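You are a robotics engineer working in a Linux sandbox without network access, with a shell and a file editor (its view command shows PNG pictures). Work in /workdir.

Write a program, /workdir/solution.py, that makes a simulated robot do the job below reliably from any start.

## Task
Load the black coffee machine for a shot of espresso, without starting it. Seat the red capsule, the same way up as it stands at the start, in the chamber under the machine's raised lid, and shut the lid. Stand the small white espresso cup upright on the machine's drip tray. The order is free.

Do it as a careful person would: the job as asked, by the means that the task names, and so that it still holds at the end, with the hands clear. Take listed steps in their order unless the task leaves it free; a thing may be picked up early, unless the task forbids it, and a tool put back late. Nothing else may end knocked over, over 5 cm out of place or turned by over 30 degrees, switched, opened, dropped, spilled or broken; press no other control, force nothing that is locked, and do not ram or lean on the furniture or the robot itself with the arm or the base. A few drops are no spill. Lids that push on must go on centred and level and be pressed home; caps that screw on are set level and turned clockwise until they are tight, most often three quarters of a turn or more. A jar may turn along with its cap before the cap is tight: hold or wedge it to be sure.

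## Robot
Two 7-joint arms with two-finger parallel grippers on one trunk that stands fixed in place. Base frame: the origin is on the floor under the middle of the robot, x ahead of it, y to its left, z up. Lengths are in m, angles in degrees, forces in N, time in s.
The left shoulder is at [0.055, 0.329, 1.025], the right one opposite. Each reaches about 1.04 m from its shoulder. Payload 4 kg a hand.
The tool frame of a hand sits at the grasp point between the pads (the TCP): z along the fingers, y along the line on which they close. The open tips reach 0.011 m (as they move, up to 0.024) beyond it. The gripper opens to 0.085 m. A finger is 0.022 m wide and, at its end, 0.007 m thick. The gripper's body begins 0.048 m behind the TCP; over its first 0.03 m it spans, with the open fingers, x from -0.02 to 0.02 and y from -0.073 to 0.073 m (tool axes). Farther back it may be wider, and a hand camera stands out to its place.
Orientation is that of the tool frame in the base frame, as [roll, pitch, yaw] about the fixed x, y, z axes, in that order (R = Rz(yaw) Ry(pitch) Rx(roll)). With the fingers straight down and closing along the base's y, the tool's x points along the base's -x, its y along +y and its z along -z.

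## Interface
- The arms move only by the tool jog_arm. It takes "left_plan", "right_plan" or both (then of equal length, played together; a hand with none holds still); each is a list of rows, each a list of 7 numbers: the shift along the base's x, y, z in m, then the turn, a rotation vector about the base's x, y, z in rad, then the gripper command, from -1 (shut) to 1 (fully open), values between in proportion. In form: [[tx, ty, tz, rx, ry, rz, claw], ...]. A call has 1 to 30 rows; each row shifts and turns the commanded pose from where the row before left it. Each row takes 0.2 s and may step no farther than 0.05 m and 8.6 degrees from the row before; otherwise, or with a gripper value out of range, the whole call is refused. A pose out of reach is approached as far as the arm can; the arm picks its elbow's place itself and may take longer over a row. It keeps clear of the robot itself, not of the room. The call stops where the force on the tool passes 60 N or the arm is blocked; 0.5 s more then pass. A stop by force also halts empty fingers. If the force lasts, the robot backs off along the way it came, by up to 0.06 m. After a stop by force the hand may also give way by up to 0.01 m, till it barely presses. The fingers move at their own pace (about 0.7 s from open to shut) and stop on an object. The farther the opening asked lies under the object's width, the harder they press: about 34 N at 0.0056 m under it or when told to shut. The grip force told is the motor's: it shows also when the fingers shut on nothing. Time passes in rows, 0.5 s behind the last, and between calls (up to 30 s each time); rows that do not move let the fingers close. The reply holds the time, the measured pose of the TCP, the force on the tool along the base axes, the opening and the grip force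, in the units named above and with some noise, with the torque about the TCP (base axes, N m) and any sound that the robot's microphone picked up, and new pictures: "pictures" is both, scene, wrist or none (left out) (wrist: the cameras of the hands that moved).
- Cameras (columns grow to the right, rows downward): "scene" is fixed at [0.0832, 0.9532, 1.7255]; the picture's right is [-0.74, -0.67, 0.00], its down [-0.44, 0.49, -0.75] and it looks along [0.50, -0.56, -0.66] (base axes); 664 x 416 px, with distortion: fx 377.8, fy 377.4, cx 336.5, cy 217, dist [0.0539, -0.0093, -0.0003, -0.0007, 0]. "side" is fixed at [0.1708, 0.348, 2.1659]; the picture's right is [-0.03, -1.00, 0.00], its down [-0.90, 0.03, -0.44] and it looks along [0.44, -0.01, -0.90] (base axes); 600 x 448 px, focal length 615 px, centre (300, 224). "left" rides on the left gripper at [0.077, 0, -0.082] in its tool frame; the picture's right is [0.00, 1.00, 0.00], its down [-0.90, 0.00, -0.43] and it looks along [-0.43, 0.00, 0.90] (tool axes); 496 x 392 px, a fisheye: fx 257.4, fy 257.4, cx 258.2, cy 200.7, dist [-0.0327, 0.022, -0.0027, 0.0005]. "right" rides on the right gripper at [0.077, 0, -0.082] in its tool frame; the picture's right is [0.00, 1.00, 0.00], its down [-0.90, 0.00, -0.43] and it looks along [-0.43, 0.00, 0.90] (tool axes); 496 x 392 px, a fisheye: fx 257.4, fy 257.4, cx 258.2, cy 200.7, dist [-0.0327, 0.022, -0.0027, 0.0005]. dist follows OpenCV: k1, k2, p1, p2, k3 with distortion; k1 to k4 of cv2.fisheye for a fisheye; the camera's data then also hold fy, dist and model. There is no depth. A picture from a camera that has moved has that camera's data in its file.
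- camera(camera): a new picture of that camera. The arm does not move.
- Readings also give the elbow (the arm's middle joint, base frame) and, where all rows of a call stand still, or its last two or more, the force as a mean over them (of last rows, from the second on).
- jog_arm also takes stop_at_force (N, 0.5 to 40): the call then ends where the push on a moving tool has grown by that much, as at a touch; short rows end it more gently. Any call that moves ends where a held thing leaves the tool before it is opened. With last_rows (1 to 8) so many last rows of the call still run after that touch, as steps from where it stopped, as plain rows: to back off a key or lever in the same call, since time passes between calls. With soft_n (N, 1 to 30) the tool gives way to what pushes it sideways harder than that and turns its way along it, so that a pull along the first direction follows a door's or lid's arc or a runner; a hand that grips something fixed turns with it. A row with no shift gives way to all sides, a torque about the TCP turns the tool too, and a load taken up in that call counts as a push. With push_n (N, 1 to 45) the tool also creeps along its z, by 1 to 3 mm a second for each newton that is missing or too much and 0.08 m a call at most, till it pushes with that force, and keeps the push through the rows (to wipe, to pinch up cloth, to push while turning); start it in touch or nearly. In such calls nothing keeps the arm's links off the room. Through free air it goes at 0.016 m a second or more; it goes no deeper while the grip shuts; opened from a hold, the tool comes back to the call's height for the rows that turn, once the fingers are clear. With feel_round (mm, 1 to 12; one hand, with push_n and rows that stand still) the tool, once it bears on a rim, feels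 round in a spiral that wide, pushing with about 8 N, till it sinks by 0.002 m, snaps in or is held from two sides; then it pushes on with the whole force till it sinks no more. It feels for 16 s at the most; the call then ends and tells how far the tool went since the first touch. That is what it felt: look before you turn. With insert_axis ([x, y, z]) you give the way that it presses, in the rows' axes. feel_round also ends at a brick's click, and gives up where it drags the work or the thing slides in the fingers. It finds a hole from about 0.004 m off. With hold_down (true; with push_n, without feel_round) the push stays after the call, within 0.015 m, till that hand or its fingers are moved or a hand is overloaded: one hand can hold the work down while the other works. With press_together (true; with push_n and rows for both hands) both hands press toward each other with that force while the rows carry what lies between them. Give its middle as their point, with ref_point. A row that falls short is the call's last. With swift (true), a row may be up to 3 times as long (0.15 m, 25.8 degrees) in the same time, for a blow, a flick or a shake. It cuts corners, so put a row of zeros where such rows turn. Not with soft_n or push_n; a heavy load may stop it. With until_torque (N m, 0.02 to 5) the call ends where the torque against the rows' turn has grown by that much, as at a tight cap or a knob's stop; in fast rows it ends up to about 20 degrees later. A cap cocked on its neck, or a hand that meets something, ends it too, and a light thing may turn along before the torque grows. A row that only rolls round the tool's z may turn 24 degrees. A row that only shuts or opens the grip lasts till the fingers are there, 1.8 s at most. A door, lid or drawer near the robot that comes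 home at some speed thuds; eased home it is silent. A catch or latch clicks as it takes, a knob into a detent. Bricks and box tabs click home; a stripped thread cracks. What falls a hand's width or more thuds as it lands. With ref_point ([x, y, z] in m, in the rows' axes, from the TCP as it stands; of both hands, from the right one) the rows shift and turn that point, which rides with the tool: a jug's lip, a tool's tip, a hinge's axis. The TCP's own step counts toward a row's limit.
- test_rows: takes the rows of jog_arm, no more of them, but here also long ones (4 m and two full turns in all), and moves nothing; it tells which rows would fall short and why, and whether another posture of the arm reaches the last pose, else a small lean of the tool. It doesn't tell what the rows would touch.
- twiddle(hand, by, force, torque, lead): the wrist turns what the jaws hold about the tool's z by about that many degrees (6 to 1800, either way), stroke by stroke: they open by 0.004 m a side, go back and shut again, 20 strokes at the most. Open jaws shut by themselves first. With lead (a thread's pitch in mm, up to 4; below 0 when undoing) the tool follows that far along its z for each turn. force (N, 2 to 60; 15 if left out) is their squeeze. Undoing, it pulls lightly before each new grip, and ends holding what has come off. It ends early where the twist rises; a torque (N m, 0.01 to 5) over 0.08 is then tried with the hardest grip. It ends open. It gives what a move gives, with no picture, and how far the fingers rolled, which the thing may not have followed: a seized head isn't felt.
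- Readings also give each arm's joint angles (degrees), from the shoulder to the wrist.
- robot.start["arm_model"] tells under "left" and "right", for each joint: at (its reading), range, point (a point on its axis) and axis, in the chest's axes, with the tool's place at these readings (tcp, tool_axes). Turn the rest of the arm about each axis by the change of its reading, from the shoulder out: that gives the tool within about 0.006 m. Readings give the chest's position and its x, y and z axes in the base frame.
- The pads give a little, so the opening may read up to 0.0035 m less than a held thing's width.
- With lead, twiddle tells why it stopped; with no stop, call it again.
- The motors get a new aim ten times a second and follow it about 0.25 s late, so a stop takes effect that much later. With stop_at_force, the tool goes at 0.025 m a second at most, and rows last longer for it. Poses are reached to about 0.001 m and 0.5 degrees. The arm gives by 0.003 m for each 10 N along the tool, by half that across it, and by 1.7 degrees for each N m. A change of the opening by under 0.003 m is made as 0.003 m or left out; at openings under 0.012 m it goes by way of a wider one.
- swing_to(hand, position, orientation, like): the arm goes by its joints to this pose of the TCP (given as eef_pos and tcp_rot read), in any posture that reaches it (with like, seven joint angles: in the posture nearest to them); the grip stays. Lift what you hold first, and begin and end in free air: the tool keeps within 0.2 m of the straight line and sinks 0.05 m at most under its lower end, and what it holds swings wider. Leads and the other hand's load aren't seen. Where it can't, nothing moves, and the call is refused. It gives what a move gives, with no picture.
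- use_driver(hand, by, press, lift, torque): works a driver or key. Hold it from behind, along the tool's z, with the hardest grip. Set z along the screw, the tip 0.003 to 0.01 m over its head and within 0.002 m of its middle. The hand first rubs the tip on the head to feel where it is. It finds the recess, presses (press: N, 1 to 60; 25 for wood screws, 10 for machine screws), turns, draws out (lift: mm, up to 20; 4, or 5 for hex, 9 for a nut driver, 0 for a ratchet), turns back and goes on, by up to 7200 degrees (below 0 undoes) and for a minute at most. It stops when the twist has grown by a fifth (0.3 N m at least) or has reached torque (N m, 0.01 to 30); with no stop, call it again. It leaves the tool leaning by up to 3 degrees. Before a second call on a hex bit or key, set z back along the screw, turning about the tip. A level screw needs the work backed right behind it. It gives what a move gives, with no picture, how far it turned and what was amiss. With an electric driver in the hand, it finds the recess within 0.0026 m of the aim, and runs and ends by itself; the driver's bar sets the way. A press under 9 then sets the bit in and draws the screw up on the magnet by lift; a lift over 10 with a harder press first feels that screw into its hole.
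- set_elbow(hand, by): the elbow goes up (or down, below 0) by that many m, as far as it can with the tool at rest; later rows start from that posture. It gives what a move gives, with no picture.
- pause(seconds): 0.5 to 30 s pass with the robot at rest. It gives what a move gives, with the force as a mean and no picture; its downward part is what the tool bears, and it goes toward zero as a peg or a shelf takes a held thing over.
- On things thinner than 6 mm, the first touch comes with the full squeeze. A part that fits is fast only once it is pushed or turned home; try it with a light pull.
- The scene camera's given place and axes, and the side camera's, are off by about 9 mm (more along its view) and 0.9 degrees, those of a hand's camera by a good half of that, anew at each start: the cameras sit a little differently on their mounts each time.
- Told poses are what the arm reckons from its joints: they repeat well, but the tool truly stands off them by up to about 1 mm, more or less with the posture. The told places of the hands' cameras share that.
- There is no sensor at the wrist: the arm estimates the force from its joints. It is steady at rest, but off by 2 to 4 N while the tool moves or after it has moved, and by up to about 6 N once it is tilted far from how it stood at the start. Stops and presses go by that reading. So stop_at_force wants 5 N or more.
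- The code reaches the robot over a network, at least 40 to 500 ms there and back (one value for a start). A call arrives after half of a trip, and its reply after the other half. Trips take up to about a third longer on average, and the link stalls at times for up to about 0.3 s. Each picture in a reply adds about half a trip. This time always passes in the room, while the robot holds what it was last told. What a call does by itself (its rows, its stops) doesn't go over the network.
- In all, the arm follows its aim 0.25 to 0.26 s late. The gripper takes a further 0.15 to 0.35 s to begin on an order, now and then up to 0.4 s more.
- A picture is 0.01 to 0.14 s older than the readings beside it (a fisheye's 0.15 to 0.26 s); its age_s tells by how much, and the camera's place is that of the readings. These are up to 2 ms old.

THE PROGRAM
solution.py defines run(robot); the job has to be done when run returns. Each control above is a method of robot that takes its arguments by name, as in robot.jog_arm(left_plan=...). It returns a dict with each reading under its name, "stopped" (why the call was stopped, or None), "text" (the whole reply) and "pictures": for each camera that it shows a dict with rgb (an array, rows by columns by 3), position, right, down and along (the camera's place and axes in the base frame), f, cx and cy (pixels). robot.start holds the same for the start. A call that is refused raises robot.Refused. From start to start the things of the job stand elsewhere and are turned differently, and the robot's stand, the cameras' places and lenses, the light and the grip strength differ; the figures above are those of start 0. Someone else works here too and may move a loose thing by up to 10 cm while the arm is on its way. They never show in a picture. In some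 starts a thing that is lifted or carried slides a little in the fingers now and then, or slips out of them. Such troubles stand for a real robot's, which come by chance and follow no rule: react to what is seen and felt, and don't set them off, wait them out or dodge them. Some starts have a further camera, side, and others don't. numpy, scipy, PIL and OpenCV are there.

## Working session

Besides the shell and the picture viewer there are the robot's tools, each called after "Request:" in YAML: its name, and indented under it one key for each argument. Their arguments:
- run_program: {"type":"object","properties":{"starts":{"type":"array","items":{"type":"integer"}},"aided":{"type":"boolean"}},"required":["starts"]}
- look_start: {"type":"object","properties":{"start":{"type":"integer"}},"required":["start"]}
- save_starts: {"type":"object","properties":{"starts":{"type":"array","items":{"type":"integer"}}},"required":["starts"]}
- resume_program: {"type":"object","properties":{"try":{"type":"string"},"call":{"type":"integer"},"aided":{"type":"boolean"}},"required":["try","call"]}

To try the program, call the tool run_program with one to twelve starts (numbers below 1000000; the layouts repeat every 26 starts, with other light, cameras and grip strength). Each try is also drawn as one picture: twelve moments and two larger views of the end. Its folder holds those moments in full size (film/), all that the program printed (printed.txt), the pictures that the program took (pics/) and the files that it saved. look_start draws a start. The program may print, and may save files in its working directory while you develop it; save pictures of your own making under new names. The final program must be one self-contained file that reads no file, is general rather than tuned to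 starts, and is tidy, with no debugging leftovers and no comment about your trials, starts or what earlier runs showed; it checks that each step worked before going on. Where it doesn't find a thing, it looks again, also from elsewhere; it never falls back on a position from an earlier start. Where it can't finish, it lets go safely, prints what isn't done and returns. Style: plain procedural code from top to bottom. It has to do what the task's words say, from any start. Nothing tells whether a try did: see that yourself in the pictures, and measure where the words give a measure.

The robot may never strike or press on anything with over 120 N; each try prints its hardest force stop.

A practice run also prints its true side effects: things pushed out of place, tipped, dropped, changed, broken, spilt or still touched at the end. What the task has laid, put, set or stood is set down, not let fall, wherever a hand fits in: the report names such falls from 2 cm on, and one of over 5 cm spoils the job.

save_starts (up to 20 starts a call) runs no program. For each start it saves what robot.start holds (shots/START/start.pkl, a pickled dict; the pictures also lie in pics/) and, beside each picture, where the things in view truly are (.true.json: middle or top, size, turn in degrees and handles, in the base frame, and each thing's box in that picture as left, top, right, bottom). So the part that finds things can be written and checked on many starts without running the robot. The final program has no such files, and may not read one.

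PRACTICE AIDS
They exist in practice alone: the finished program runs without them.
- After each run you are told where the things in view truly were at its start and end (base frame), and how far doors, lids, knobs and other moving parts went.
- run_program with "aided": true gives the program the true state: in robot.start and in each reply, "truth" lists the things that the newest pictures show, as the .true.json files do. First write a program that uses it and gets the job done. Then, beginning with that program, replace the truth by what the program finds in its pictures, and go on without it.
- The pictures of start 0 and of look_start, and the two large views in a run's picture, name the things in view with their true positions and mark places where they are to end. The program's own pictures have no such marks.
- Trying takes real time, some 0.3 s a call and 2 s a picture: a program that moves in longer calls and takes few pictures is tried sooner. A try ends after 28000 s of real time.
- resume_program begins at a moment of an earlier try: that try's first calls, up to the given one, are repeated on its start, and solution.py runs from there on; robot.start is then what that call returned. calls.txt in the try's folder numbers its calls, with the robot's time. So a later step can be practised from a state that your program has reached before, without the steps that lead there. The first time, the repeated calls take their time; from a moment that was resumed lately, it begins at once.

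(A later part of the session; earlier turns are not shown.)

```bash
cd /workdir && sed -n 1,400p solution.py
```

```text
"""Load the capsule coffee machine: red capsule into the chamber, cup onto the drip tray, lid shut.

Once the machine is found, places are given in its frame: the origin lies on the floor under the chamber,
x runs toward the machine's back, y to the left, z up. A pose of the hand is [x, y, z, azimuth, tilt]:
the fingers close level, point toward the azimuth and are tilted up from straight down, the camera on top.
"""
import cv2
import numpy as np
from scipy.ndimage import map_coordinates
from scipy.optimize import least_squares
from scipy.spatial.transform import Rotation

UP = np.array([0.0, 0.0, 1.0])
COUNTER, TRAY_TOP, CHAMBER_FLOOR, HEAD_TOP = 0.92, 0.936, 1.11, 1.1385
MOUTH = 0.0205
HINGE = np.array([0.061, 0.0, 1.146])
SHUT_TAB_TOP = 1.1505

# Round things: radius at the foot, radius at the top, height.
CUP, POT, CAPSULE = (0.025, 0.030, 0.057), (0.046, 0.052, 0.15), (0.0175, 0.012, 0.026)
HANDLE = np.array([[.038, .047], [.048, .046], [.057, .040], [.061, .030], [.056, .020], [.046, .014]])
PARTS = {'cup': [CUP], 'capsule': [(0.018, 0.011, 0.026), (0.018, 0.0143, 0.019)]}
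LYING = {'cup': 85, 'capsule': 100}  # How far the axis leans when the thing lies on its side.
PROPPED = 19                         # How far the cup leans when it rests on its handle.
ON_SURFACE = [0.01, 0.01, 1e-5]      # How freely a thing's place is fitted when its height is known.

# Boxes that the hand keeps out of: x from, x to, y from, y to, z from, z to.
KEEP_OUT = np.array([
    [-0.061, 0.05, -0.064, 0.064, 0.80, 0.936],  # drip tray
    [-0.036, 0.05, -0.048, 0.048, 1.07, 1.139],  # brewing head
    [-0.018, 0.00, -0.009, 0.009, 1.05, 1.070],  # spout
    [0.000, 0.06, -0.042, 0.042, 1.20, 1.260],   # raised lid
    [0.046, 0.35, -0.300, 0.064, 0.80, 1.200],   # body and the back of the counter
    [-0.080, 0.35, 0.190, 0.700, 0.80, 1.240],   # microwave
    [0.015, 0.35, -0.220, 0.900, 1.34, 2.000],   # wall cupboard
    [-0.900, 0.35, -1.500, 1.000, 0.80, 0.922],  # counter
])
MOUNT_SPREAD = np.array([0.004, 0.004, 0.005, 0.008, 0.008, 0.008])

# Finger openings: to reach round a thing and to hold it. The tapered capsule is held only lightly.
OPENING = {'cup': 0.085, 'capsule': 0.06}
SQUEEZE = {'cup': 0.05, 'capsule': 0.026}
CUP_TILT, CAPSULE_TILT = 66, 57


# ---------------------------------------------------------------- geometry

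def heading(azimuth):
    return np.array([np.cos(np.radians(azimuth)), np.sin(np.radians(azimuth)), 0.0])


def unit(vectors):
    return vectors / (np.linalg.norm(vectors, axis=-1, keepdims=True) + 1e-12)


def wrap(angle):
    return (angle + 180) % 360 - 180


def lattice(*values):
    return np.stack(np.meshgrid(*values, indexing='ij'), -1).reshape(-1, len(values)).astype(float)


def frame(machine):
    """Origin and axes, in the base frame, of a machine that stands at [x, y, yaw]."""
    return np.array([*machine[:2], 0.0]), Rotation.from_euler('z', machine[2], degrees=True).as_matrix()


def hand_axes(azimuth, tilt):
    ahead, c, s = heading(azimuth), np.cos(np.radians(tilt)), np.sin(np.radians(tilt))
    x, z = c * ahead + s * UP, s * ahead - c * UP
    return np.stack([x, np.cross(z, x), z], 1)


def pose(point, azimuth, tilt):
    return np.array([*point, azimuth, tilt], float)


def tip_pose(point, azimuth, tilt):
    """The pose that puts the lower corner of the nearly shut fingertips at a point."""
    return pose(point - hand_axes(azimuth, tilt) @ [-0.011, 0, 0.023], azimuth, tilt)


def shifted(q, by):
    return q + np.array([*by, 0, 0])


# ---------------------------------------------------------------- pictures

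def ramp(x, none, full):
    return np.clip((x - none) / (full - none), 0, 1)


def prepare(picture):
    """Adds soft colour classes to a picture, with brightness taken relative to the wooden counter."""
    r, g, b = cv2.GaussianBlur(picture['rgb'].astype(np.float32) / 255, (0, 0), 0.7).transpose(2, 0, 1)
    warmth = (r - b) / (r + 0.05)
    wood = ramp(warmth, 0.3, 0.45) * ramp((g - b) / (np.abs(r - b) + 0.02), 0.25, 0.4)
    level = np.percentile(r[wood > 0.5], 75) if (wood > 0.5).sum() > 500 else 0.8
    bright = np.maximum(np.maximum(r, g), b) / level
    redness = r - np.maximum(g, b) - np.abs(g - b)
    return dict(picture, bright=bright, shade=np.log(bright + 0.04), blue=b / level, redness=redness / level,
                wood=wood * ramp(bright, 0.3, 0.5), dark=ramp(bright, 0.55, 0.35),
                grey=ramp(b / level, 0.15, 0.35) * ramp(warmth, 0.6, 0.4),
                white=ramp(b / level, 0.35, 0.55) * ramp(warmth, 0.5, 0.35),
                red=ramp(redness / (r + 0.06), 0.17, 0.27), teal=ramp((g - r) / (g + 0.15), 0.12, 0.25))


def placed(view, machine, mount):
    """Puts a view's camera into the machine's frame, corrected for how it sits on its mount."""
    origin, turn = frame(machine)
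    axes = np.stack([view['right'], view['down'], view['along']], 1)
    return dict(view, eye=turn.T @ (view['position'] + axes @ mount[:3] - origin),
                axes=turn.T @ axes @ Rotation.from_rotvec(mount[3:]).as_matrix())


def project(view, points):
    x, y, z = np.moveaxis((points - view['eye']) @ view['axes'], -1, 0)
    k = view.get('dist', np.zeros(5))
    if view.get('model') == 'fisheye':
        r = np.hypot(x, y) + 1e-12
        angle = np.arctan2(r, z)
        scale = angle / r * np.polyval([*k[::-1], 1], angle ** 2)
    else:
        z = np.maximum(z, 1e-3)
        scale = np.polyval([k[4], k[1], k[0], 1], np.minimum((x * x + y * y) / z ** 2, 1.5)) / z
    return np.stack([view['cx'] + view['f'] * scale * x, view['cy'] + view.get('fy', view['f']) * scale * y], -1)


def sample(image, pixels, outside=0.0):
    return map_coordinates(image, [pixels[..., 1], pixels[..., 0]], order=1, cval=outside)


def share(view, kind, points):
    """How much of each set of points shows a colour class."""
    return sample(view[kind], project(view, points)).mean(-1)


def across(along, outward):
    """Unit normals to directions in a picture, each on its outward side."""
    normals = unit(along[:, ::-1] * [1, -1])
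    return normals * np.sign((normals * outward).sum(1))[:, None]


def best_shift(image, pixels, normals, reach):
    """The shift of an outline at which the image rises most across it."""
    shifts = lattice(*[np.arange(-reach, reach + 1)] * 2)[:, None]
    rise = sample(image, pixels + shifts + 2 * normals, np.nan) - sample(image, pixels + shifts - 2 * normals, np.nan)
    return shifts[np.nan_to_num(np.clip(rise, -0.8, 0.8)).mean(1).argmax(), 0]


def edges(image, pixels, normals, reach):
    """The steepest rise of the image along each normal: where it lies and how steep it is."""
    t = np.arange(-reach - 1, reach + 1.01, 0.25)
    line = pixels[:, None] + t[:, None] * normals[:, None]
    aside = (normals[:, ::-1] * [1, -1])[:, None]
    profile = np.mean([sample(image, line + k * aside, np.nan) for k in (-1, 0, 1)], 0)
    rise = np.nan_to_num(profile[:, 8:] - profile[:, :-8])
    peak, index = rise.max(1), rise.argmax(1)
    weight = np.maximum(rise - 0.7 * peak[:, None], 0) * (np.abs(np.arange(rise.shape[1]) - index[:, None]) < 7) + 1e-9
    offset = weight @ t[4:-4] / weight.sum(1)
    return pixels + normals * offset[:, None], peak * (index > 0) * (index < rise.shape[1] - 1)


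def settle(misses, start, prior, spread):
    """Robust least squares on misses in pixels, drawn lightly toward a prior."""
    x = start
    for scale in (3.0, 0.8):
        def cost(x):
            m = misses(x) / scale
            return np.r_[scale * np.sign(m) * np.sqrt(np.log1p(m * m)), 1.5 * (x - prior) / spread]
        x = least_squares(cost, x, x_scale=spread).x
    return x


# ---------------------------------------------------------------- finding the machine

def machine_match(view, spots, yaw):
    """How much the picture looks like a dark tray, head and body with a silver side on bare wood."""
    turn = frame([0, 0, yaw])[1]
    score = 1.0
    for kind, points in (('dark', lattice([-.053, -.035], [-.056, -.04], [TRAY_TOP])),
                         ('dark', lattice([-.053, -.035], [.056, .04], [TRAY_TOP])),
                         ('dark', lattice([-.025, .02], [-.035, .035], [HEAD_TOP])),
                         ('dark', lattice([-.034], [-.035, 0, .035], [1.08, 1.12])),
                         ('dark', lattice([.046], [-.035, .035], [.96, 1.0])),
                         ('wood', lattice([-.075, -.09], [-.06, -.02, .02, .06], [COUNTER])),
                         ('wood', lattice([-.055, -.02, .015, .05], [.082], [COUNTER])),
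                         ('wood', lattice([-.06, -.045, -.03], [-.08], [COUNTER]))):
        score = score * (0.05 + 0.95 * share(view, kind, spots[:, None] + points @ turn.T))
    side = (view['eye'] - spots) @ turn[:, 1]
    flanks = spots + 0.061 * np.sign(side)[:, None] * turn[:, 1]
    panel = flanks[:, None] + lattice([.08, .16], [0], [.98, 1.04, 1.1]) @ turn.T
    return score * np.where(np.abs(side) > 0.2, 0.1 + 0.9 * share(view, 'grey', panel), 0.7)


def search_machine(view, guess, spans, doubted=()):
    """The best [x, y, yaw] for the machine within spans of a guess, and its score. Doubted places count for less."""
    view = placed(view, np.zeros(3), np.zeros(6))
    for steps in ([0.01, 0.01, 8], [0.004, 0.004, 2]):
        xs, ys, yaws = [at + np.arange(-span, span + step / 2, step) for at, span, step in zip(guess, spans, steps)]
        spots = lattice(xs, ys, [0])
        score = np.array([machine_match(view, spots, yaw) for yaw in yaws])
        for place in doubted:
            score[:, np.linalg.norm(spots[:, :2] - place[:2], axis=1) < 0.15] *= 0.3
        near_best = np.linalg.norm(spots - spots[score.max(0).argmax()], axis=1) < 0.05
        weight = score * (score > 0.8 * score.max()) * near_best
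        guess = np.array([*(weight.sum(0) @ spots[:, :2]), weight.sum(1) @ yaws]) / weight.sum()
        spans = [0.024, 0.024, 12]
    return guess, score.max()


def stroke(start, end, count, outward):
    """Points on a straight edge, each with the edge's direction and its brighter side."""
    return np.array([[p, np.subtract(end, start), outward] for p in np.linspace(start, end, count)])


def outline(view, part):
    """Edges of the chamber's mouth or the tray, or, in the tool's frame, of an open finger's pad."""
    if part == 'mouth':
        ends = [stroke([x, -.014, HEAD_TOP], [x, .014, HEAD_TOP], 8, [x, 0, 0]) for x in (-.0196, .0214)]
        sides = [stroke([-.014, y, HEAD_TOP], [.014, y, HEAD_TOP], 8, [0, np.sign(y), 0]) for y in (-MOUTH, MOUTH)]
        return np.vstack(ends + sides)
    if part == 'tray':
        sides = [(k, COUNTER + 0.003 if k * view['eye'][1] > 0.064 else TRAY_TOP - 0.002) for k in (-1, 1)]
        return np.vstack([stroke([-.0584, -.052, COUNTER + 0.003], [-.0584, .052, COUNTER + 0.003], 12, [-1, 0, 0])]
                         + [stroke([-.05, k * .0644, z], [.03, k * .0644, z], 10, [0, k, 0]) for k, z in sides])
    k = 1 if part == 'right pad' else -1
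    return np.vstack([stroke([-.008, k * .0429, .0126], [.006, k * .0429, .0126], 6, [0, 0, 1]),
                      stroke([-.011, k * .0429, -.012], [-.011, k * .0429, .008], 6, [-1, 0, 0]),
                      stroke([.011, k * .0442, -.008], [.011, k * .0442, .006], 6, [1, 0, 0])])


def measure(view, part, reach):
    """Model points of a part whose edge shows in the picture, with the pixels and normals found for them."""
    points, along, outward = outline(view, part).transpose(1, 0, 2)
    pixels = project(view, points)
    normals = across(project(view, points + 0.01 * along) - pixels, project(view, points + 0.001 * outward) - pixels)
    found, rise = edges(view['bright'], pixels + best_shift(view['shade'], pixels, normals, reach), normals, 3)
    outer, inner = found + 3 * normals, found - 3 * normals
    contrast = sample(view['shade'], outer) - sample(view['shade'], inner)
    good = (rise > 0) & (contrast > 0.25) & (sample(view['dark'], inner) > 0.5)
    if part in ('mouth', 'tray'):
        good &= sample(view['dark' if part == 'mouth' else 'wood'], outer) > 0.5
    return points[good], found[good], normals[good]


def fit_edges(jobs, start, spread, reach):
    """Fits [machine, mount] to (view, part) jobs. Also gives the number of edge points that agree."""
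    def camera(view, part, x):
        return placed(view, np.zeros(3) if 'pad' in part else x[:3], x[3:])

    def misses(x):
        return np.concatenate([((project(camera(*job, x), points) - found) * normals).sum(1)
                               for job, (points, found, normals) in zip(jobs, seen)])

    x = start
    for wide in (True, False):
        seen = [measure(camera(view, part, x), part, (28 if 'pad' in part else reach) if wide else 3)
                for view, part in jobs]
        x = settle(misses, x, start, spread)
    return x, int((np.abs(misses(x)) < 2).sum())


# ---------------------------------------------------------------- finding loose things

def solid(*sizes):
    """Points on the foot and top rims of round parts."""
    circle = np.array([heading(a) for a in range(0, 360, 6)])
    return np.vstack([rim for foot, top, height in sizes for rim in (foot * circle, top * circle + height * UP)])


def leaning(name, lean, azimuth):
    """Points of a thing that rests with its middle over the origin, its top leaning toward an azimuth."""
    points = solid(*PARTS[name]) - PARTS[name][0][2] / 2 * UP
    points = Rotation.from_rotvec(np.radians(lean) * heading(azimuth + 90)).apply(points)
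    return points - points[:, 2].min() * UP


def hull(view, points):
    return cv2.convexHull(project(view, points).astype(np.float32))


def round_score(view, kind, size, spots):
    """How well a round thing of a colour class would stand out from its surroundings at each spot."""
    foot, top, height = size
    ahead = unit((spots - view['eye']) * [1, 1, 0])[:, None]
    aside = np.cross(UP, ahead)

    def ring(radius, z, angles, kind=kind):
        a = np.radians(angles)[:, None]
        return share(view, kind, (spots + z * UP)[:, None] + radius * (np.cos(a) * ahead + np.sin(a) * aside))

    around, wide = np.arange(0, 360, 45), max(foot, top) + 0.007
    score = ring(top - 0.003, height, around) ** 2
    for r, z, other in ((foot - 0.004, 0.002, 'wood'), (foot / 3, height / 2, 'wood'), (foot / 3, height / 2, 'dark')):
        score = score * (1 - 0.4 * ring(r, z, around, other))
    for out in (ring(wide, height, [-40, 0, 40]), ring(foot + 0.012, 0, [140, 180, 220]),
                *[(ring(wide, height, [a]) + ring(wide, height / 3, [a])) / 2 for a in (-90, 90)]):
        score = score * (1 - 0.7 * out)
    return score


def fit_round(view, image, shape, foot, spread, reaches=(8, 3)):
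    """Fits a standing round thing to its silhouette. Gives its foot and the share of the outline that agrees."""
    start = foot

    def misses(x):
        return ((project(view, points + x) - found) * normals).sum(1)[good]

    for reach in reaches:
        order = cv2.convexHull(project(view, shape + foot).astype(np.float32), returnPoints=False).ravel()
        loop = shape[np.r_[order, order[0]]]
        length = np.r_[0, np.cumsum(np.linalg.norm(np.diff(project(view, loop + foot), axis=0), axis=1))]
        points = np.stack([np.interp(np.arange(48) * length[-1] / 48, length, axis) for axis in loop.T], 1)
        pixels = project(view, points + foot)
        normals = across(np.roll(pixels, -1, 0) - np.roll(pixels, 1, 0), pixels - pixels.mean(0))
        found, rise = edges(-image, pixels, normals, reach)
        good = rise > 0.05
        foot = settle(misses, foot, start, np.array(spread))
    return foot, (np.abs(misses(foot)) < 1.5).sum() / 48


def handle_azimuth(view, foot, last):
    """The direction in which a white strip stands out from the cup's body; in doubt, the one last seen."""
    body, angles, scores = hull(view, solid(CUP) + foot), np.arange(-180, 180, 3), []
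    for angle in angles:
        points = foot + HANDLE[:, :1] * heading(angle) + HANDLE[:, 1:] * UP
        points = points[[cv2.pointPolygonTest(body, tuple(p), True) < -2 for p in project(view, points).tolist()]]
        white = [sample(view['white'], project(view, points + aside * heading(angle + 90))).sum()
                 for aside in (-.002, .002, -.014, .014)]
        scores.append((sum(white[:2]) - 0.3 * sum(white[2:]) - max(white[2:])) / (len(points) + 1))
    scores = np.array(scores) + 0.01
    if last is not None:
        scores += 0.3 * ramp(np.abs(wrap(angles - last)), 40, 10)
    off = wrap(angles - angles[scores.argmax()])
    return wrap(angles[scores.argmax()] + off[(np.abs(off) < 25) & (scores >= 0.85 * scores.max())].mean())


def standing_spots(step):
    """Places on the counter round the machine, and on its tray."""
    spots = lattice(np.arange(-0.275, 0.03, step), np.arange(-0.46, 0.4, step), [COUNTER])
    tray = lattice(np.arange(-0.05, 0.025, step), np.arange(-0.05, 0.051, step), [TRAY_TOP])
    return np.vstack([spots[(spots[:, 0] < -0.07) | (np.abs(spots[:, 1]) > 0.075)], tray])


def lying_cup(view, place):
    """The cup on its side near a place, with the direction of its mouth. Also gives the share that agrees."""
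    azimuth, lean = 0, LYING['cup']
    for turns in (np.arange(-180, 180, 10), np.array([0, -3, 3, -6, 6])):
        fits = [(*fit_round(view, view['blue'], leaning('cup', lean, a), place, ON_SURFACE, (16, 6, 3)), a)
                for a in azimuth + turns]
        place, agree, azimuth = max(fits, key=lambda fit: fit[1])
    return dict(place=place, lean=lean, azimuth=wrap(azimuth)), agree


def find_cup(view, last=None):
    """The cup with its lean and its handle's direction, or None. In doubt it stands, unless just seen fallen."""
    spots = standing_spots(0.003)
    score, guesses = round_score(view, 'white', CUP, spots), [last['place']] if last else []
    for _ in range(4):
        guesses.append(spots[score.argmax()])
        score = score * (np.linalg.norm(spots - guesses[-1], axis=1) > 0.02)
    fits = [fit_round(view, view['blue'], solid(CUP), guess, ON_SURFACE) for guess in guesses]
    foot, agree = max(fits, key=lambda fit: fit[1])
    unmoved = last and np.linalg.norm(foot - last['place']) < 0.006
    handle = handle_azimuth(view, foot, last['azimuth'] if unmoved else None)
    rated = [(dict(place=foot, lean=0, azimuth=handle), agree)]
    if agree < 0.85:
        place, agree = fit_round(view, view['blue'], leaning('cup', PROPPED, handle), foot, ON_SURFACE)
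        fallen = [(dict(place=place, lean=PROPPED, azimuth=handle), agree), *(lying_cup(view, g) for g in guesses[:2])]
        rated += [(cup, agree + (0.2 if last and last['lean'] == cup['lean'] else -0.13)) for cup, agree in fallen]
    cup, agree = max(rated, key=lambda fit: fit[1])
    return cup if agree >= 0.55 else None


def patch(view, mask, spots):
    """Outline of the patch in a mask that covers the most spots, or None."""
    labels = cv2.connectedComponents(mask.astype(np.uint8))[1]
    pixels = project(view, spots)
    counts = np.bincount(map_coordinates(labels, [pixels[:, 1], pixels[:, 0]], order=0), minlength=2)[1:]
    if counts.max() < 8:
        return None
    return cv2.convexHull(np.argwhere(labels == counts.argmax() + 1)[:, ::-1].astype(np.float32))


def centroid(polygon):
    m = cv2.moments(polygon)
    return np.array([m['m10'], m['m01']]) / (m['m00'] + 1e-9)


def overlap(a, b):
    common = cv2.intersectConvexConvex(a, b)[0]
    return common / (cv2.contourArea(a) + cv2.contourArea(b) - common + 1e-9)


def find_capsule(view):
    """The red capsule with how far and which way it leans, or None. From afar, in doubt, it stands."""
    spots = standing_spots(0.004)
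    blob = patch(view, view['red'] > 0.5, spots + 0.013 * UP)
```

```bash
cd /workdir && sed -n 400,760p solution.py
```

```text
    blob = patch(view, view['red'] > 0.5, spots + 0.013 * UP)
    if blob is None:
        return None
    middle = centroid(blob)
    near = spots[np.linalg.norm(project(view, spots + 0.013 * UP) - middle, axis=1).argmin()]
    slope = np.stack([project(view, near + d) - project(view, near) for d in 0.001 * np.eye(3)[:2]], 1) / 0.001
    bonus, fits = np.interp(np.linalg.norm(near - view['eye']), [0.22, 0.32], [-0.01, 0.04]), []
    for lean, azimuth in [(0, 0), (180, 0)] + [(LYING['capsule'], a) for a in range(-180, 180, 10)]:
        points, place = leaning('capsule', lean, azimuth), near
        for _ in range(3):
            place = place + [*np.linalg.solve(slope, middle - centroid(hull(view, points + place))), 0]
        fits.append((overlap(blob, hull(view, points + place)) + bonus * (lean == 0), place, lean, azimuth))
    best = max(fits, key=lambda fit: fit[0])
    return dict(place=best[1], lean=best[2], azimuth=best[3]) if best[0] > 0.65 else None


def capsule_seated(view):
    """Whether the bright red in the chamber's mouth is that of a capsule which stands on the chamber's floor."""
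    width = np.linspace(-MOUTH, MOUTH, 21)
    blob = patch(view, view['redness'] > 0.2, lattice(width, width, [HEAD_TOP]))
    if blob is None:
        return False
    mouth = hull(view, lattice([-MOUTH, MOUTH], [-MOUTH, MOUTH], [HEAD_TOP]))
    play = np.linspace(-0.004, 0.004, 9)
    shown = [cv2.intersectConvexConvex(mouth, hull(view, solid(CAPSULE) + foot))[1]
             for foot in lattice(play, play, [CHAMBER_FLOOR])]
    best = max(overlap(blob, part) for part in shown if part is not None)
    return best > 0.7


def find_neighbours(view):
    """The pot and the other capsule as posts to keep clear of: x, y, radius, top."""
    found = []
    for kind, size, step in (('white', POT, 0.005), ('teal', CAPSULE, 0.003)):
        spots = standing_spots(step)
        score = round_score(view, kind, size, spots)
        if score.max() > 0.1:
            found.append((*spots[score.argmax(), :2], max(size[:2]) + 0.002, COUNTER + size[2]))
    return found


# ---------------------------------------------------------------- moving

def tool(s):
    """Place and axes of the working hand in the base frame."""
    point, angles = s['reading'][s['hand'] + '_eef_pos'], s['reading'][s['hand'] + '_tcp_rot']
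    return np.array(point), Rotation.from_euler('xyz', angles, degrees=True).as_matrix()


def here(s):
    """The hand's pose, its azimuth counted on from the last one so that the wrist is never wound round."""
    (origin, turn), (point, axes) = frame(s['machine']), tool(s)
    last = s['azimuth'][s['hand']]
    azimuth = last + wrap(np.degrees(np.arctan2(axes[0, 1], -axes[1, 1])) - last)
    tilt = np.degrees(np.arctan2(axes[:, 2] @ heading(azimuth), -axes[2, 2]))
    return pose(turn.T @ (point - origin), azimuth - s['machine'][2], tilt)


def between(path, step, angle):
    poses = []
    for a, b in zip(path, path[1:]):
        count = int(max(np.linalg.norm((b - a)[:3]) / step, np.linalg.norm((b - a)[3:]) / angle)) + 1
        poses += list(np.linspace(a, b, count + 1)[1:])
    return poses


def rows_along(s, path, step, angle):
    """Shifts and turns that follow a path. The first is split if a blocked move has left the hand askew."""
    (origin, turn), (point, axes) = frame(s['machine']), tool(s)
    rows = []
    for q in between([here(s), *path], step, angle):
        next_point, next_axes = origin + turn @ q[:3], turn @ hand_axes(*q[3:])
        row = np.r_[next_point - point, Rotation.from_matrix(next_axes @ axes.T).as_rotvec()]
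        parts = int(np.degrees(np.linalg.norm(row[3:])) / (1.3 * angle)) + 1
        rows += [row / parts] * parts
        point, axes = next_point, next_axes
    return rows


def plan_argument(s, rows):
    return {s['hand'] + '_plan': [[float(x) for x in (*row, s['opening'] / 0.0425 - 1)] for row in rows]}


def jog(s, rows, **stops):
    try:
        s['reading'] = s['robot'].jog_arm(**plan_argument(s, rows), **stops)
    except s['robot'].Refused:
        return False
    s['azimuth'][s['hand']] = here(s)[3] + s['machine'][2]
    s['click'] |= 'heard: click' in s['reading']['text']
    s['lost'] |= 'left the tool' in s['reading']['text']
    return not s['reading']['stopped']


def move(s, path, step=0.03, **stops):
    """Follows a path of poses. Tells whether the hand arrived."""
    rows = rows_along(s, path, step, 6) + ([] if stops else [np.zeros(6)])
    if not all(jog(s, rows[i:i + 26], **stops) for i in range(0, len(rows), 26)):
        return False
    error = here(s) - path[-1]
    return np.linalg.norm(error[:3]) < 0.005 and np.linalg.norm(error[3:]) < 3


def reachable(s, path):
    try:
        return 'fall short' not in s['robot'].test_rows(**plan_argument(s, rows_along(s, path, 0.4, 60)))['text']
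    except s['robot'].Refused:
        return False


def grip(s, opening):
    if opening != s['opening']:
        s['opening'] = opening
        jog(s, np.zeros((3, 6)))
    s['lost'] = False


def holding(s):
    return not s['lost'] and s['reading'][s['hand'] + '_finger_gap'] > s['opening'] + 0.001


def set_down(s, goal):
    """Lowers what is held till it touches. Tells whether that was at the goal's height."""
    for force in (5, 9):
        move(s, [shifted(goal, -0.008 * UP)], 0.002, stop_at_force=force)
        if here(s)[2] < goal[2] + 0.003:
            return True
    return False


def look(s):
    return placed(prepare(s['robot'].camera(camera=s['hand'])['pictures'][s['hand']]), s['machine'], s['mount'])


def hand_balls(opening):
    """Balls in the tool's frame that cover the fingers, the gripper, its camera and the wrist."""
    y = opening / 2
    side = np.array([[0, y + .003, .008, .009], [0, y + .003, -.008, .009], [0, y + .012, -.026, .015],
                     [0, y + .012, -.045, .018], [0, .048, -.066, .02], [0, .017, -.068, .02],
                     [.065, .024, -.154, .023]])
    middle = [[-.043, 0, -.091, .017], [-.043, 0, -.104, .017], [.082, 0, -.094, .019], [0, 0, -.125, .04]]
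    return np.vstack([side, side * [1, -1, 1, 1], middle, lattice([0], [0], np.arange(-.16, -.33, -.03), [.046])])


def bulk(name, thing):
    """Balls that cover a loose thing: middle and radius."""
    if name == 'capsule':
        balls = [(0.014 * UP, 0.018)]
    elif thing['lean']:
        balls = [(0.03 * UP, 0.055)]
    else:
        balls = [(0.03 * UP, 0.031), (0.028 * UP + 0.045 * heading(thing['azimuth']), 0.023)]
    return [(thing['place'] + middle, radius) for middle, radius in balls]


def posts(s, without=None):
    """Everything known to stand on the counter: x, y, radius, top."""
    known = list(s['neighbours'])
    if s['cup'] and without != 'cup':
        foot = s['cup']['place']
        handle = foot + 0.05 * heading(s['cup']['azimuth'])
        upright = [(*foot[:2], CUP[1], foot[2] + CUP[2]), (*handle[:2], 0.017, foot[2] + 0.05)]
        known += [(*foot[:2], 0.066, foot[2] + 0.062)] if s['cup']['lean'] else upright
    if s['capsule'] and without != 'capsule':
        foot = s['capsule']['place']
        known.append((*foot[:2], 0.021, foot[2] + (0.036 if s['capsule']['lean'] else CAPSULE[2])))
    return known


def clearance(path, balls, standing):
    centres = np.vstack([q[:3] + balls[:, :3] @ hand_axes(*q[3:]).T for q in path])
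    outside = np.maximum(KEEP_OUT[:, ::2] - centres[:, None], centres[:, None] - KEEP_OUT[:, 1::2])
    room = np.linalg.norm(np.maximum(outside, 0), axis=2).min(1)
    for x, y, radius, top in standing:
        outside = [np.hypot(centres[:, 0] - x, centres[:, 1] - y) - radius, centres[:, 2] - top]
        room = np.minimum(room, np.linalg.norm(np.maximum(outside, 0), axis=0))
    return (room - np.tile(balls[:, 3], len(path))).min()


def route(a, b, balls, standing):
    """A clear way from pose a to pose b: straight, or else drawn back from the machine and higher. Or None."""
    ways = [[]]
    for back, rise in ((0, 0), (0, .02), (-.17, 0), (-.17, .02), (-.22, 0), (-.22, .02),
                       (0, .06), (-.22, .06), (-.28, 0), (-.3, .15)):
        over = [np.r_[q[:2], max(a[2], b[2]) + rise, q[3:]] for q in (a, b)]
        drawn = [np.r_[min(q[0], back), q[1:]] for q in over]
        ways += [[over[0], *drawn, over[1]], [np.r_[drawn[0][0], a[1:]], *drawn, over[1]]]
    margin = min(0.015, clearance([a, b], balls, standing) - 0.001)
    for way in ways:
        way = [q for q, before in zip([*way, b], [a, *way]) if np.abs(q - before).max() > 1e-6] or [b]
        if clearance(between([a, *way], 0.015, 8), balls, standing) > margin:
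            return way
    return None


def swing(s, goal, **posture):
    """Goes to a pose by the arm's joints. Only for high in free air, before the counter's edge."""
    origin, turn = frame(s['machine'])
    point = origin + turn @ goal[:3]
    angles = Rotation.from_matrix(turn @ hand_axes(*goal[3:])).as_euler('xyz', degrees=True)
    try:
        s['reading'] = s['robot'].swing_to(hand=s['hand'], position=point.tolist(), orientation=angles.tolist(),
                                           **posture)
    except s['robot'].Refused:
        return False
    s['azimuth'][s['hand']] = goal[3] + s['machine'][2]
    return not s['reading']['stopped']


def travel(s, goal):
    """Takes the empty hand to a pose high in free air, changing the arm's posture if that is needed."""
    way = route(here(s), goal, hand_balls(s['opening']), posts(s))
    if way is None:
        return False
    if move(s, way):
        return True
    return not s['reading']['stopped'] and here(s)[0] < -0.28 and here(s)[2] > 1.15 and swing(s, goal)


def unflip_wrist(s):
    """Goes back to the posture that the arm first had at this pose, if a wide turn has bent the wrist over."""
    joints = list(s['reading'][s['hand'] + '_joint angles'])
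    s['posture'] = s['posture'] or joints
    if joints[5] * s['posture'][5] < 0:
        swing(s, here(s), like=s['posture'])


def shoulder(s):
    origin, turn = frame(s['machine'])
    start = s['robot'].start
    return turn.T @ (np.add(start['arm_model'][s['hand']]['point'][1], start['chest position']) - origin)


def reach_azimuth(s, point):
    """The direction from the working arm's shoulder to a point."""
    way = point - shoulder(s)
    return np.degrees(np.arctan2(way[1], way[0]))


def stretch(s, q):
    """How far a pose puts the wrist from the shoulder."""
    return np.linalg.norm(q[:3] - 0.31 * hand_axes(*q[3:])[:, 2] - shoulder(s))


def awkwardness(s, q):
    """A cost for a grasp that turns the hand far from the arm's line, folds the elbow tightly or has failed before."""
    turn = abs(q[3] - 0.6 * reach_azimuth(s, q[:3]))
    failures = sum((np.abs(q - other) < [0.04, 0.04, 0.04, 25, 10]).all() for other in s['failed'])
    return turn + 6 * max(0, turn - 45) * (q[4] > 45) + 3000 * max(0, 0.28 - stretch(s, q)) + 200 * failures


# ---------------------------------------------------------------- step 1: the machine

def raise_hand(s, hand, machine):
    """Makes a hand the working one and turns its camera to the front, after sending the other one back."""
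    if s['hand'] not in (None, hand):
        origin, turn = frame(s['machine'])
        rest = turn.T @ (s['robot'].start[s['hand'] + '_eef_pos'] - origin)
        move(s, [pose([*rest[:2], 1.21], here(s)[3], 0)])
    s.update(hand=hand, machine=np.array(machine, float), mount=np.zeros(6))
    s['front'] = 0.45 * reach_azimuth(s, np.zeros(3))
    q = here(s)
    return move(s, [pose([*q[:2], 1.2], (q[3] + s['front']) / 2, q[4]), pose([*q[:2], 1.21], s['front'], q[4])])


def measure_machine(s, guess):
    """Looks at the machine with the nearer hand, and fits its place and the camera's mount together."""
    hand = 'left' if guess[1] > 0 else 'right'
    if not (raise_hand(s, hand, guess) and travel(s, pose([-0.3, 0, 1.22], s['front'], 55))):
        return False
    view = look(s)
    s['machine'], score = search_machine(view, guess, [0.11, 0.11, 16])
    if score < 0.1:
        return False
    jobs = []
    for turn in (-15, 10, None):
        point, axes = tool(s)
        in_tool = dict(view, position=axes.T @ (view['position'] - point),
                       **{key: axes.T @ view[key] for key in ('right', 'down', 'along')})
        jobs += [(view, 'mouth'), (view, 'tray'), (in_tool, 'left pad'), (in_tool, 'right pad')]
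        fit, agree = fit_edges(jobs, np.r_[s['machine'], np.zeros(6)], np.r_[0.05, 0.05, 20, MOUNT_SPREAD], 18)
        if agree < 19 * len(jobs):
            return False
        s['machine'], s['mount'] = fit[:3], fit[3:]
        s['front'] = 0.45 * reach_azimuth(s, np.zeros(3))
        if turn is not None:
            if not move(s, [pose(1.19 * UP - 0.12 * heading(s['front'] + turn), s['front'] + turn, 60)]):
                return False
            view = look(s)
    return True


def find_machine(s):
    """Takes a first guess from the scene camera or, failing that, from a raised hand's or the side camera."""
    robot, doubted = s['robot'], []
    for camera in ('scene', 'left', 'right', 'side'):
        if camera not in robot.start['pictures']:
            continue
        if camera in ('left', 'right'):
            raise_hand(s, camera, [0, 0, 0])
            move(s, [pose([0.38, 0.3 if camera == 'left' else -0.3, 1.25], 0, 55)])
        view = prepare(robot.camera(camera=camera)['pictures'][camera])
        guess, score = search_machine(view, [0.72, 0, 0], [0.42, 0.9, 80], doubted)
        if score > 0.12:
            if measure_machine(s, guess):
                return True
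            doubted.append(guess)
    return False


# ---------------------------------------------------------------- picking up

def look_for(s, name):
    return find_cup(look(s), s['cup']) if name == 'cup' else find_capsule(look(s))


def survey(s, name):
    """Looks over the counter, from further places if the thing wanted doesn't show."""
    grip(s, OPENING['cup'])
    places = (-.36, -.06, 0, 45), (-.33, .14, 0, 35), (-.33, -.24, 0, 35), (-.22, .14, -20, 45), (-.22, -.26, 10, 45)
    for i, (x, y, turn, tilt) in enumerate(places):
        if not travel(s, pose([x, y, 1.21], s['front'] + turn, tilt)):
            continue
        if i == 0:
            unflip_wrist(s)
            view = look(s)
            s.update(neighbours=find_neighbours(view), cup=find_cup(view, s['cup']), capsule=find_capsule(view))
        else:
            s[name] = look_for(s, name)
        if s[name]:
            return True
    return False


def first_workable(s, name, options):
    """The best option whose whole way is clear and within reach, or None.

    An option is its cost, the grasp, the poses that end the carry, and whether these lead to the thing's last place.
    """
    others, empty, rated = posts(s, name), hand_balls(OPENING[name]), []
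    for cost, grasp, ending, last in options:
        hover = shifted(grasp, 0.05 * UP - 0.02 * np.sin(np.radians(grasp[4])) * heading(grasp[3]))
        load = [[*((middle - grasp[:3]) @ hand_axes(*grasp[3:])), radius] for middle, radius in bulk(name, s[name])]
        balls = np.vstack([hand_balls(SQUEEZE[name] + 0.006), load])
        room = clearance([grasp, hover], empty, others)
        room_to_open = room if last else clearance(ending[-1:], empty, others)
        clear = min(room, room_to_open, clearance(ending[:1], balls, others)) > 0.003
        if clear and max(stretch(s, hover), stretch(s, ending[0])) < 0.725:
            rated.append((cost + awkwardness(s, grasp) + 2000 * max(0, 0.02 - room), grasp, hover, balls, ending, last))
    for _, grasp, hover, balls, ending, last in sorted(rated, key=lambda option: option[0])[:40]:
        lifted = shifted(grasp, 0.043 * UP)
        way, carry = route(here(s), hover, empty, posts(s)), route(lifted, ending[0], balls, others)
        if way and carry and reachable(s, [*way, grasp, lifted, *carry, *ending[1:]]):
            return dict(way=way, hover=hover, grasp=grasp, lifted=lifted, carry=carry + ending[1:-1],
                        goal=ending[-1], last=last, balls=balls)
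    return None


def free_spots(s, name):
    """Open places on the counter in front of the machine."""
    spots = lattice([-0.16, -0.21], [0.06, 0.11, -0.18, -0.25], [COUNTER])
```

```bash
cd /workdir && sed -n 760,1110p solution.py
```

```text
    spots = lattice([-0.16, -0.21], [0.06, 0.11, -0.18, -0.25], [COUNTER])
    return [p for p in spots if all(np.hypot(p[0] - x, p[1] - y) > radius + 0.07 for x, y, radius, _ in posts(s, name))]


def ways_to_counter(s, name, holds):
    """Options that turn a fallen thing toward upright, or move one that is hemmed in into the open.

    A hold is its cost, a point up the thing's axis, its place on the pads, the azimuth, the tilt before and after.
    """
    place, lean, towards = (s[name][key] for key in ('place', 'lean', 'azimuth'))
    foot = place + leaning(name, lean, towards)[:60].mean(0)
    axis = np.cos(np.radians(lean)) * UP + np.sin(np.radians(lean)) * heading(towards)
    options = []
    for spot in free_spots(s, name):
        helps = np.linalg.norm(spot - shoulder(s)) < 0.66 and np.linalg.norm(spot - place) > 0.04
        for cost, along, on_pads, azimuth, tilt, final_tilt in holds:
            point, turned = foot + along * axis, tilt != final_tilt
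            target = spot + (max(along, 0.018) if turned else point[2] - place[2]) * UP
            goal = pose(target - hand_axes(s['front'], final_tilt) @ on_pads, s['front'], final_tilt)
            ending = [shifted(goal, 0.05 * UP), shifted(goal, 0.01 * UP), goal]
            for wound in azimuth + np.array([-360, 0, 360]):
                if (turned or helps) and abs(wound) < np.interp(tilt, [5, 57], [250, 100]):
                    options.append((cost, pose(point - hand_axes(wound, tilt) @ on_pads, wound, tilt), ending, False))
    return options


def changed(name, before, after):
    return (np.linalg.norm(after['place'] - before['place']) > 0.006 or after['lean'] != before['lean']
            or abs(wrap(after['azimuth'] - before['azimuth'])) > (21 if name == 'capsule' else 9))


def take_hold(s, name):
    """Shuts on a thing, a little farther if it isn't felt. Opens again if nothing is there."""
    for opening in (SQUEEZE[name], SQUEEZE[name] - 0.004):
        grip(s, opening)
        if holding(s):
            return True
    grip(s, OPENING[name])
    return False


def pick_up(s, name, plan):
    """Grips and lifts a thing, looking again on the way in case it has been moved. Gives the plan followed, or None."""
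    grip(s, OPENING[name])
    for _ in range(5):
        job, before = plan(s), s[name]
        if job is None:
            return None
        seen = move(s, job['way']) and look_for(s, name)
        if not seen:
            s['failed'].append(job['grasp'])
            return None
        s[name] = seen
        if changed(name, before, seen):
            continue
        job['grasp'] = shifted(job['grasp'], s[name]['place'] - before['place'])
        arrived = move(s, [job['grasp']], 0.005, stop_at_force=9)
        seen = look_for(s, name)
        if arrived and seen and np.linalg.norm(seen['place'] - s[name]['place']) < 0.004 and take_hold(s, name):
            if move(s, [job['lifted']], 0.01) and holding(s):
                s[name] = None
                return job
            let_go(s, name, job)
            return None
        s['failed'].append(job['grasp'])
        move(s, [job['hover']], 0.012)
        s[name] = seen or look_for(s, name)
        if s[name] is None:
            return None
    return None


def let_go(s, name, job):
    """Stands what is still in the hand back where it was taken from, and opens."""
    if not holding(s):
        print(f'The {name} is not in the hand; looking for it again.')
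        return
    s['failed'].append(job['grasp'])
    move(s, route(here(s), job['lifted'], job['balls'], posts(s, name)) or [*job['carry'][::-1], job['lifted']], 0.02)
    release(s, name, job['grasp'])


def release(s, name, goal):
    set_down(s, goal)
    grip(s, OPENING[name])
    move(s, [shifted(here(s), 0.05 * UP)], 0.012)


def bring(s, name, plan, finish):
    """One try at taking a thing to its place, or to a spot from which it can be taken there."""
    job = pick_up(s, name, plan)
    if job is None:
        return False
    if not (move(s, job['carry'], 0.018) and holding(s)):
        let_go(s, name, job)
    elif job['last']:
        return finish(s, job)
    else:
        release(s, name, job['goal'])
    return False


# ---------------------------------------------------------------- step 2: the capsule

def capsule_grasp(foot, azimuth):
    """The fingertips reach far down the cone, leaving free only the part that is to enter the mouth."""
    return tip_pose(foot + 0.002 * heading(azimuth) + 0.0092 * UP, azimuth, CAPSULE_TILT)


def ways_to_chamber(s):
    """Options for a standing capsule. It is raised to the chamber's height before the machine, or where it stands."""
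    place, options = s['capsule']['place'], []
    goal = capsule_grasp((HEAD_TOP - 0.009) * UP, s['front'])
    for cost, x, y in ((0, -0.13, 0.04), (100, min(place[0], -0.13), place[1])):
        ending = [shifted(goal, way) for way in ([x, y, -0.165], [x + 0.01, y, 0.02], [-0.05, 0, 0.023], [0, 0, 0])]
        options += [(cost, capsule_grasp(place, azimuth), ending, True) for azimuth in range(-90, 91, 10)]
    return options


def capsule_holds(capsule):
    """Holds for a capsule that is hemmed in, lies on its side or stands on its head."""
    edge, tip, face, holds = [-0.011, 0, 0.013], [0, 0, 0.023], [0, 0, 0.015], []
    towards, lying = capsule['azimuth'], capsule['lean'] == LYING['capsule']
    if lying:
        holds += [(0, 0.008, edge, towards, -10, 63), (15, 0.008, edge, towards, 5, 66),
                  (30, 0.008, edge, towards, 15, 70),
                  (0, 0.009, tip, towards + 180, 60, -10), (15, 0.009, tip, towards + 180, 66, 6)]
    for azimuth in range(-90, 91, 15):
        if capsule['lean'] == 0:
            holds += [(300, 0.009, tip, azimuth, tilt, tilt) for tilt in (0, 20)]
        elif lying:
            askew = abs((towards - azimuth + 45) % 90 - 45)
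            holds += [(300 + 4 * askew, 0.011, face, azimuth, tilt, tilt) for tilt in (25, 55)]
        else:
            holds += [(0, 0, face, azimuth, *tilts) for tilts in ((60, 8), (8, 63))]
    return holds


def plan_capsule(s):
    direct = s['capsule']['lean'] == 0 and first_workable(s, 'capsule', ways_to_chamber(s))
    return direct or first_workable(s, 'capsule', ways_to_counter(s, 'capsule', capsule_holds(s['capsule'])))


def held_capsule(s, view):
    """The capsule's foot as seen from the TCP, or None if it no longer sits well in the fingers."""
    q = here(s)
    expected = q[:3] - capsule_grasp(np.zeros(3), q[3])[:3]
    foot, agree = fit_round(view, view['redness'], solid(CAPSULE), expected, [0.003, 0.002, 0.008], (12, 4, 3))
    sits_well = agree > 0.3 and (np.abs(foot - expected) < [0.007, 0.007, 0.016]).all()
    return foot - q[:3] if holding(s) and sits_well else None


def lower_into_chamber(s, goal):
    """Centres the capsule over the mouth by sight and lowers it till the fingertips are just over the head."""
    view, spread = look(s), np.r_[0.005, 0.005, 1e-3, np.full(6, 1e-6)]
    fit, agree = fit_edges([(view, 'mouth')], np.r_[s['machine'], s['mount']], spread, 8)
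    if agree >= 20:
        s['machine'] = fit[:3]
    offset = held_capsule(s, placed(view, s['machine'], s['mount']))
    for nudge in ([0, 0], [0, 0], [0.002, 0], [-0.002, 0], [0, 0.002], [0, -0.002]):
        if offset is None or not move(s, [np.r_[-offset[:2], goal[2] + 0.021, goal[3:]]], 0.01):
            return False
        offset = held_capsule(s, look(s))
        if offset is None:
            return False
        aim = np.r_[nudge - offset[:2], goal[2:]]
        move(s, [shifted(aim, 0.017 * UP), aim], 0.002, stop_at_force=6)
        if here(s)[2] < goal[2] + 0.003:
            return holding(s)
    return False


def seat_capsule(s, job):
    """From in front of the chamber: puts the capsule in, lets go and checks."""
    before = here(s)
    if not lower_into_chamber(s, job['goal']):
        move(s, [np.r_[here(s)[:2], before[2:]], *job['carry'][:-4:-1]], 0.015)
        let_go(s, 'capsule', job)
        return False
    grip(s, 0.045)
    move(s, [shifted(here(s), 0.015 * UP), shifted(before, -0.02 * heading(before[3]))], 0.012)
    return capsule_seated(look(s))


def capsule_in_chamber(s):
    """Looks into the chamber from two sides."""
    for azimuth in (s['front'] - 15, s['front'] + 10):
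        if travel(s, pose(1.19 * UP - 0.1 * heading(azimuth), azimuth, 57)) and capsule_seated(look(s)):
            return True
    return False


def load_capsule(s):
    for _ in range(8):
        if not survey(s, 'capsule'):
            return capsule_in_chamber(s)
        if not plan_capsule(s):
            return False
        if bring(s, 'capsule', plan_capsule, seat_capsule):
            return True
    return False


# ---------------------------------------------------------------- step 3: the cup

def cup_grasp(foot, azimuth, tilt):
    return pose(foot - 0.003 * heading(azimuth) + 0.055 * UP, azimuth, tilt)


def cup_goal(handle):
    """Under the spout, or as near to it as the handle allows."""
    return np.array([min(-0.01, 0.037 - 0.068 * np.cos(np.radians(handle))), 0, TRAY_TOP])


def cup_on_tray(cup):
    if cup is None:
        return False
    x, y, z = cup['place']
    return cup['lean'] == 0 and z > TRAY_TOP - 0.003 and -0.032 < x < 0.01 and abs(y) < 0.015


def cup_holds(cup):
    """Holds for a fallen cup. One on its side is taken by the rim, which keeps the fingertips off the handle."""
    face, tip, corner, towards = [0, 0, 0.005], [0, 0, 0.014], [-0.004, 0, 0.012], cup['azimuth']
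    if cup['lean'] == PROPPED:
        return [(0, 0.05, face, towards + turn, tilt, tilt + PROPPED * np.cos(np.radians(turn)))
                for turn in (-35, 0, 35, 145, 180, 215) for tilt in (20, 50)]
    return [(0, 0.055, tip, towards, -10, 75), (20, 0.055, tip, towards, 5, 75), (90, 0.055, corner, towards, 20, 77),
            (0, 0.057, corner, towards + 180, 68, -17), (20, 0.057, corner, towards + 180, 68, -2),
            (90, 0.057, corner, towards + 180, 45, -15),
            (300, 0.055, corner, towards, 40, 40), (300, 0.055, corner, towards + 180, 30, 30)]


def ways_to_tray(s):
    """The fingers go round the body, the handle before or behind them. A steep grip moves the cup into the open."""
    foot, handle = s['cup']['place'], s['cup']['azimuth']
    options = []
    for twist in (-45, -35, -20, -10, 10, 20, 35, 45, 150, 160, 170, 180, -170, -160, -150):
        azimuth = wrap(handle - twist)
        entry = float(np.clip(np.sign(twist) * 48 - twist, -12, 12)) if abs(twist) < 90 else 0.0
        goal = cup_grasp(cup_goal(entry + twist), entry, CUP_TILT)
        if abs(azimuth) < 100:
            ending = [shifted(goal, [-0.11, 0, 0.015]), goal]
            options.append((60 * (abs(twist) < 30), cup_grasp(foot, azimuth, CUP_TILT), ending, True))
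        for spot in free_spots(s, 'cup')[:3] if abs(twist) < 90 and abs(azimuth) < 130 else []:
            goal = cup_grasp(spot, np.sign(twist) * 40 - twist, 25)
            ending = [shifted(goal, 0.04 * UP), shifted(goal, 0.01 * UP), goal]
            options.append((130, cup_grasp(foot, azimuth, 25), ending, False))
    return options


def plan_cup(s):
    options = ways_to_counter(s, 'cup', cup_holds(s['cup'])) if s['cup']['lean'] else ways_to_tray(s)
    return first_workable(s, 'cup', options)


def stand_cup(s, job):
    """From in front of the tray: sees how the cup sits in the fingers, stands it on the tray and checks."""
    view, before, azimuth = look(s), here(s), job['goal'][3]
    expected = before[:3] - cup_grasp(np.zeros(3), azimuth, CUP_TILT)[:3]
    foot, agree = fit_round(view, view['blue'], solid(CUP), expected, [0.01, 0.01, 0.01], (16, 6, 3))
    goal = shifted(job['goal'], expected - foot)
    sits_well = agree > 0.35 and np.linalg.norm(foot - expected) < 0.015
    way_in = [shifted(goal, [-0.09, 0, 0.014]), shifted(goal, 0.012 * UP)]
    if not (sits_well and move(s, way_in, 0.005, stop_at_force=10) and holding(s) and set_down(s, goal)):
        move(s, [before], 0.012)
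        let_go(s, 'cup', job)
        return False
    grip(s, 0.078)
    move(s, [shifted(here(s), 0.012 * UP - 0.03 * heading(azimuth)), shifted(before, 0.03 * UP)], 0.012)
    s['cup'] = find_cup(look(s))
    return cup_on_tray(s['cup'])


def place_cup(s):
    for _ in range(8):
        if not survey(s, 'cup'):
            return False
        if cup_on_tray(s['cup']) or bring(s, 'cup', plan_cup, stand_cup):
            return True
    return False


# ---------------------------------------------------------------- step 4: the lid

def lid_pose(s, angle):
    """The shut fingertips on the tab of the lid at an angle. High up, the hand lies flatter to clear the cupboard."""
    tab = HINGE + 0.109 * np.array([-np.cos(np.radians(angle)), 0, np.sin(np.radians(angle))])
    return tip_pose(tab, s['front'], np.interp(angle, [10, 60], [48, 66]))


def feel_lid(s):
    """Touches the tab from above. Gives how far it stands over its height when latched."""
    latched = shifted(lid_pose(s, 0), (SHUT_TAB_TOP - HINGE[2]) * UP)
    move(s, [shifted(latched, 0.014 * UP)], 0.005, stop_at_force=12)
    move(s, [shifted(latched, -0.015 * UP)], 0.002, stop_at_force=8)
    return here(s)[2] - latched[2]


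def press_lid(s):
    """Presses ever harder till the catch clicks, then takes the whole push back."""
    pushes = 0
    while pushes < 18 and not s['click'] and s['reading'][s['hand'] + '_ft_force'][2] < 51:
        pushes += 1
        if not jog(s, [[0, 0, -0.002, 0, 0, 0]] * 2 + [np.zeros(6)] * 2):
            pushes = 0
            break
    jog(s, [[0, 0, 0.004, 0, 0, 0]] * (pushes + 3) + [np.zeros(6)])


def shut_lid(s):
    grip(s, 0)
    above = [tip_pose([x, 0, 1.275], s['front'], 66) for x in (-0.07, 0.034)]
    arc = [lid_pose(s, angle) for angle in range(75, 9, -5)]
    if not (move(s, above[:1], 0.02) and move(s, above[1:], 0.015)):
        return False
    s['click'] = False
    move(s, arc, 0.007)
    height = resting = feel_lid(s)
    for _ in range(3):
        if height > 0.012 or (s['click'] and height < max(0.002, resting - 0.003)):
            break
        clicked, s['click'] = s['click'], False
        press_lid(s)
        s['click'] |= clicked
        height = feel_lid(s)
    move(s, [shifted(here(s), 0.03 * UP), pose([-0.15, 0, 1.21], s['front'], 48)], 0.015)
    return height < (max(0.0035, resting - 0.003) if s['click'] else 0.002)


# ---------------------------------------------------------------- the job

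def run(robot):
    wrists = {hand: robot.start['arm_model'][hand] for hand in ('left', 'right')}
    s = dict(robot=robot, reading=robot.start, hand=None, opening=OPENING['cup'], click=False, lost=False,
             posture=None, failed=[], neighbours=[], cup=None, capsule=None,
             azimuth={hand: 180 * np.sign(arm['at'][6] * arm['axis'][6][2]) for hand, arm in wrists.items()})
    if not find_machine(s):
        print('Not done: the coffee machine was not found, and nothing was moved.')
        return
    seated = load_capsule(s)
    place_cup(s)
    seated = seated or load_capsule(s)  # The cup may have been in the way.
    shut = seated and shut_lid(s)
    stood = place_cup(s)  # A last look, with the hand drawn back.
    steps = {'the cup is not on the tray': stood, 'the capsule is not seated': seated, 'the lid is not shut': shut}
    undone = [text for text, done in steps.items() if not done]
    print('Not done: ' + '; '.join(undone) + '.' if undone else 'Done: cup on the tray, capsule seated, lid shut.')
```

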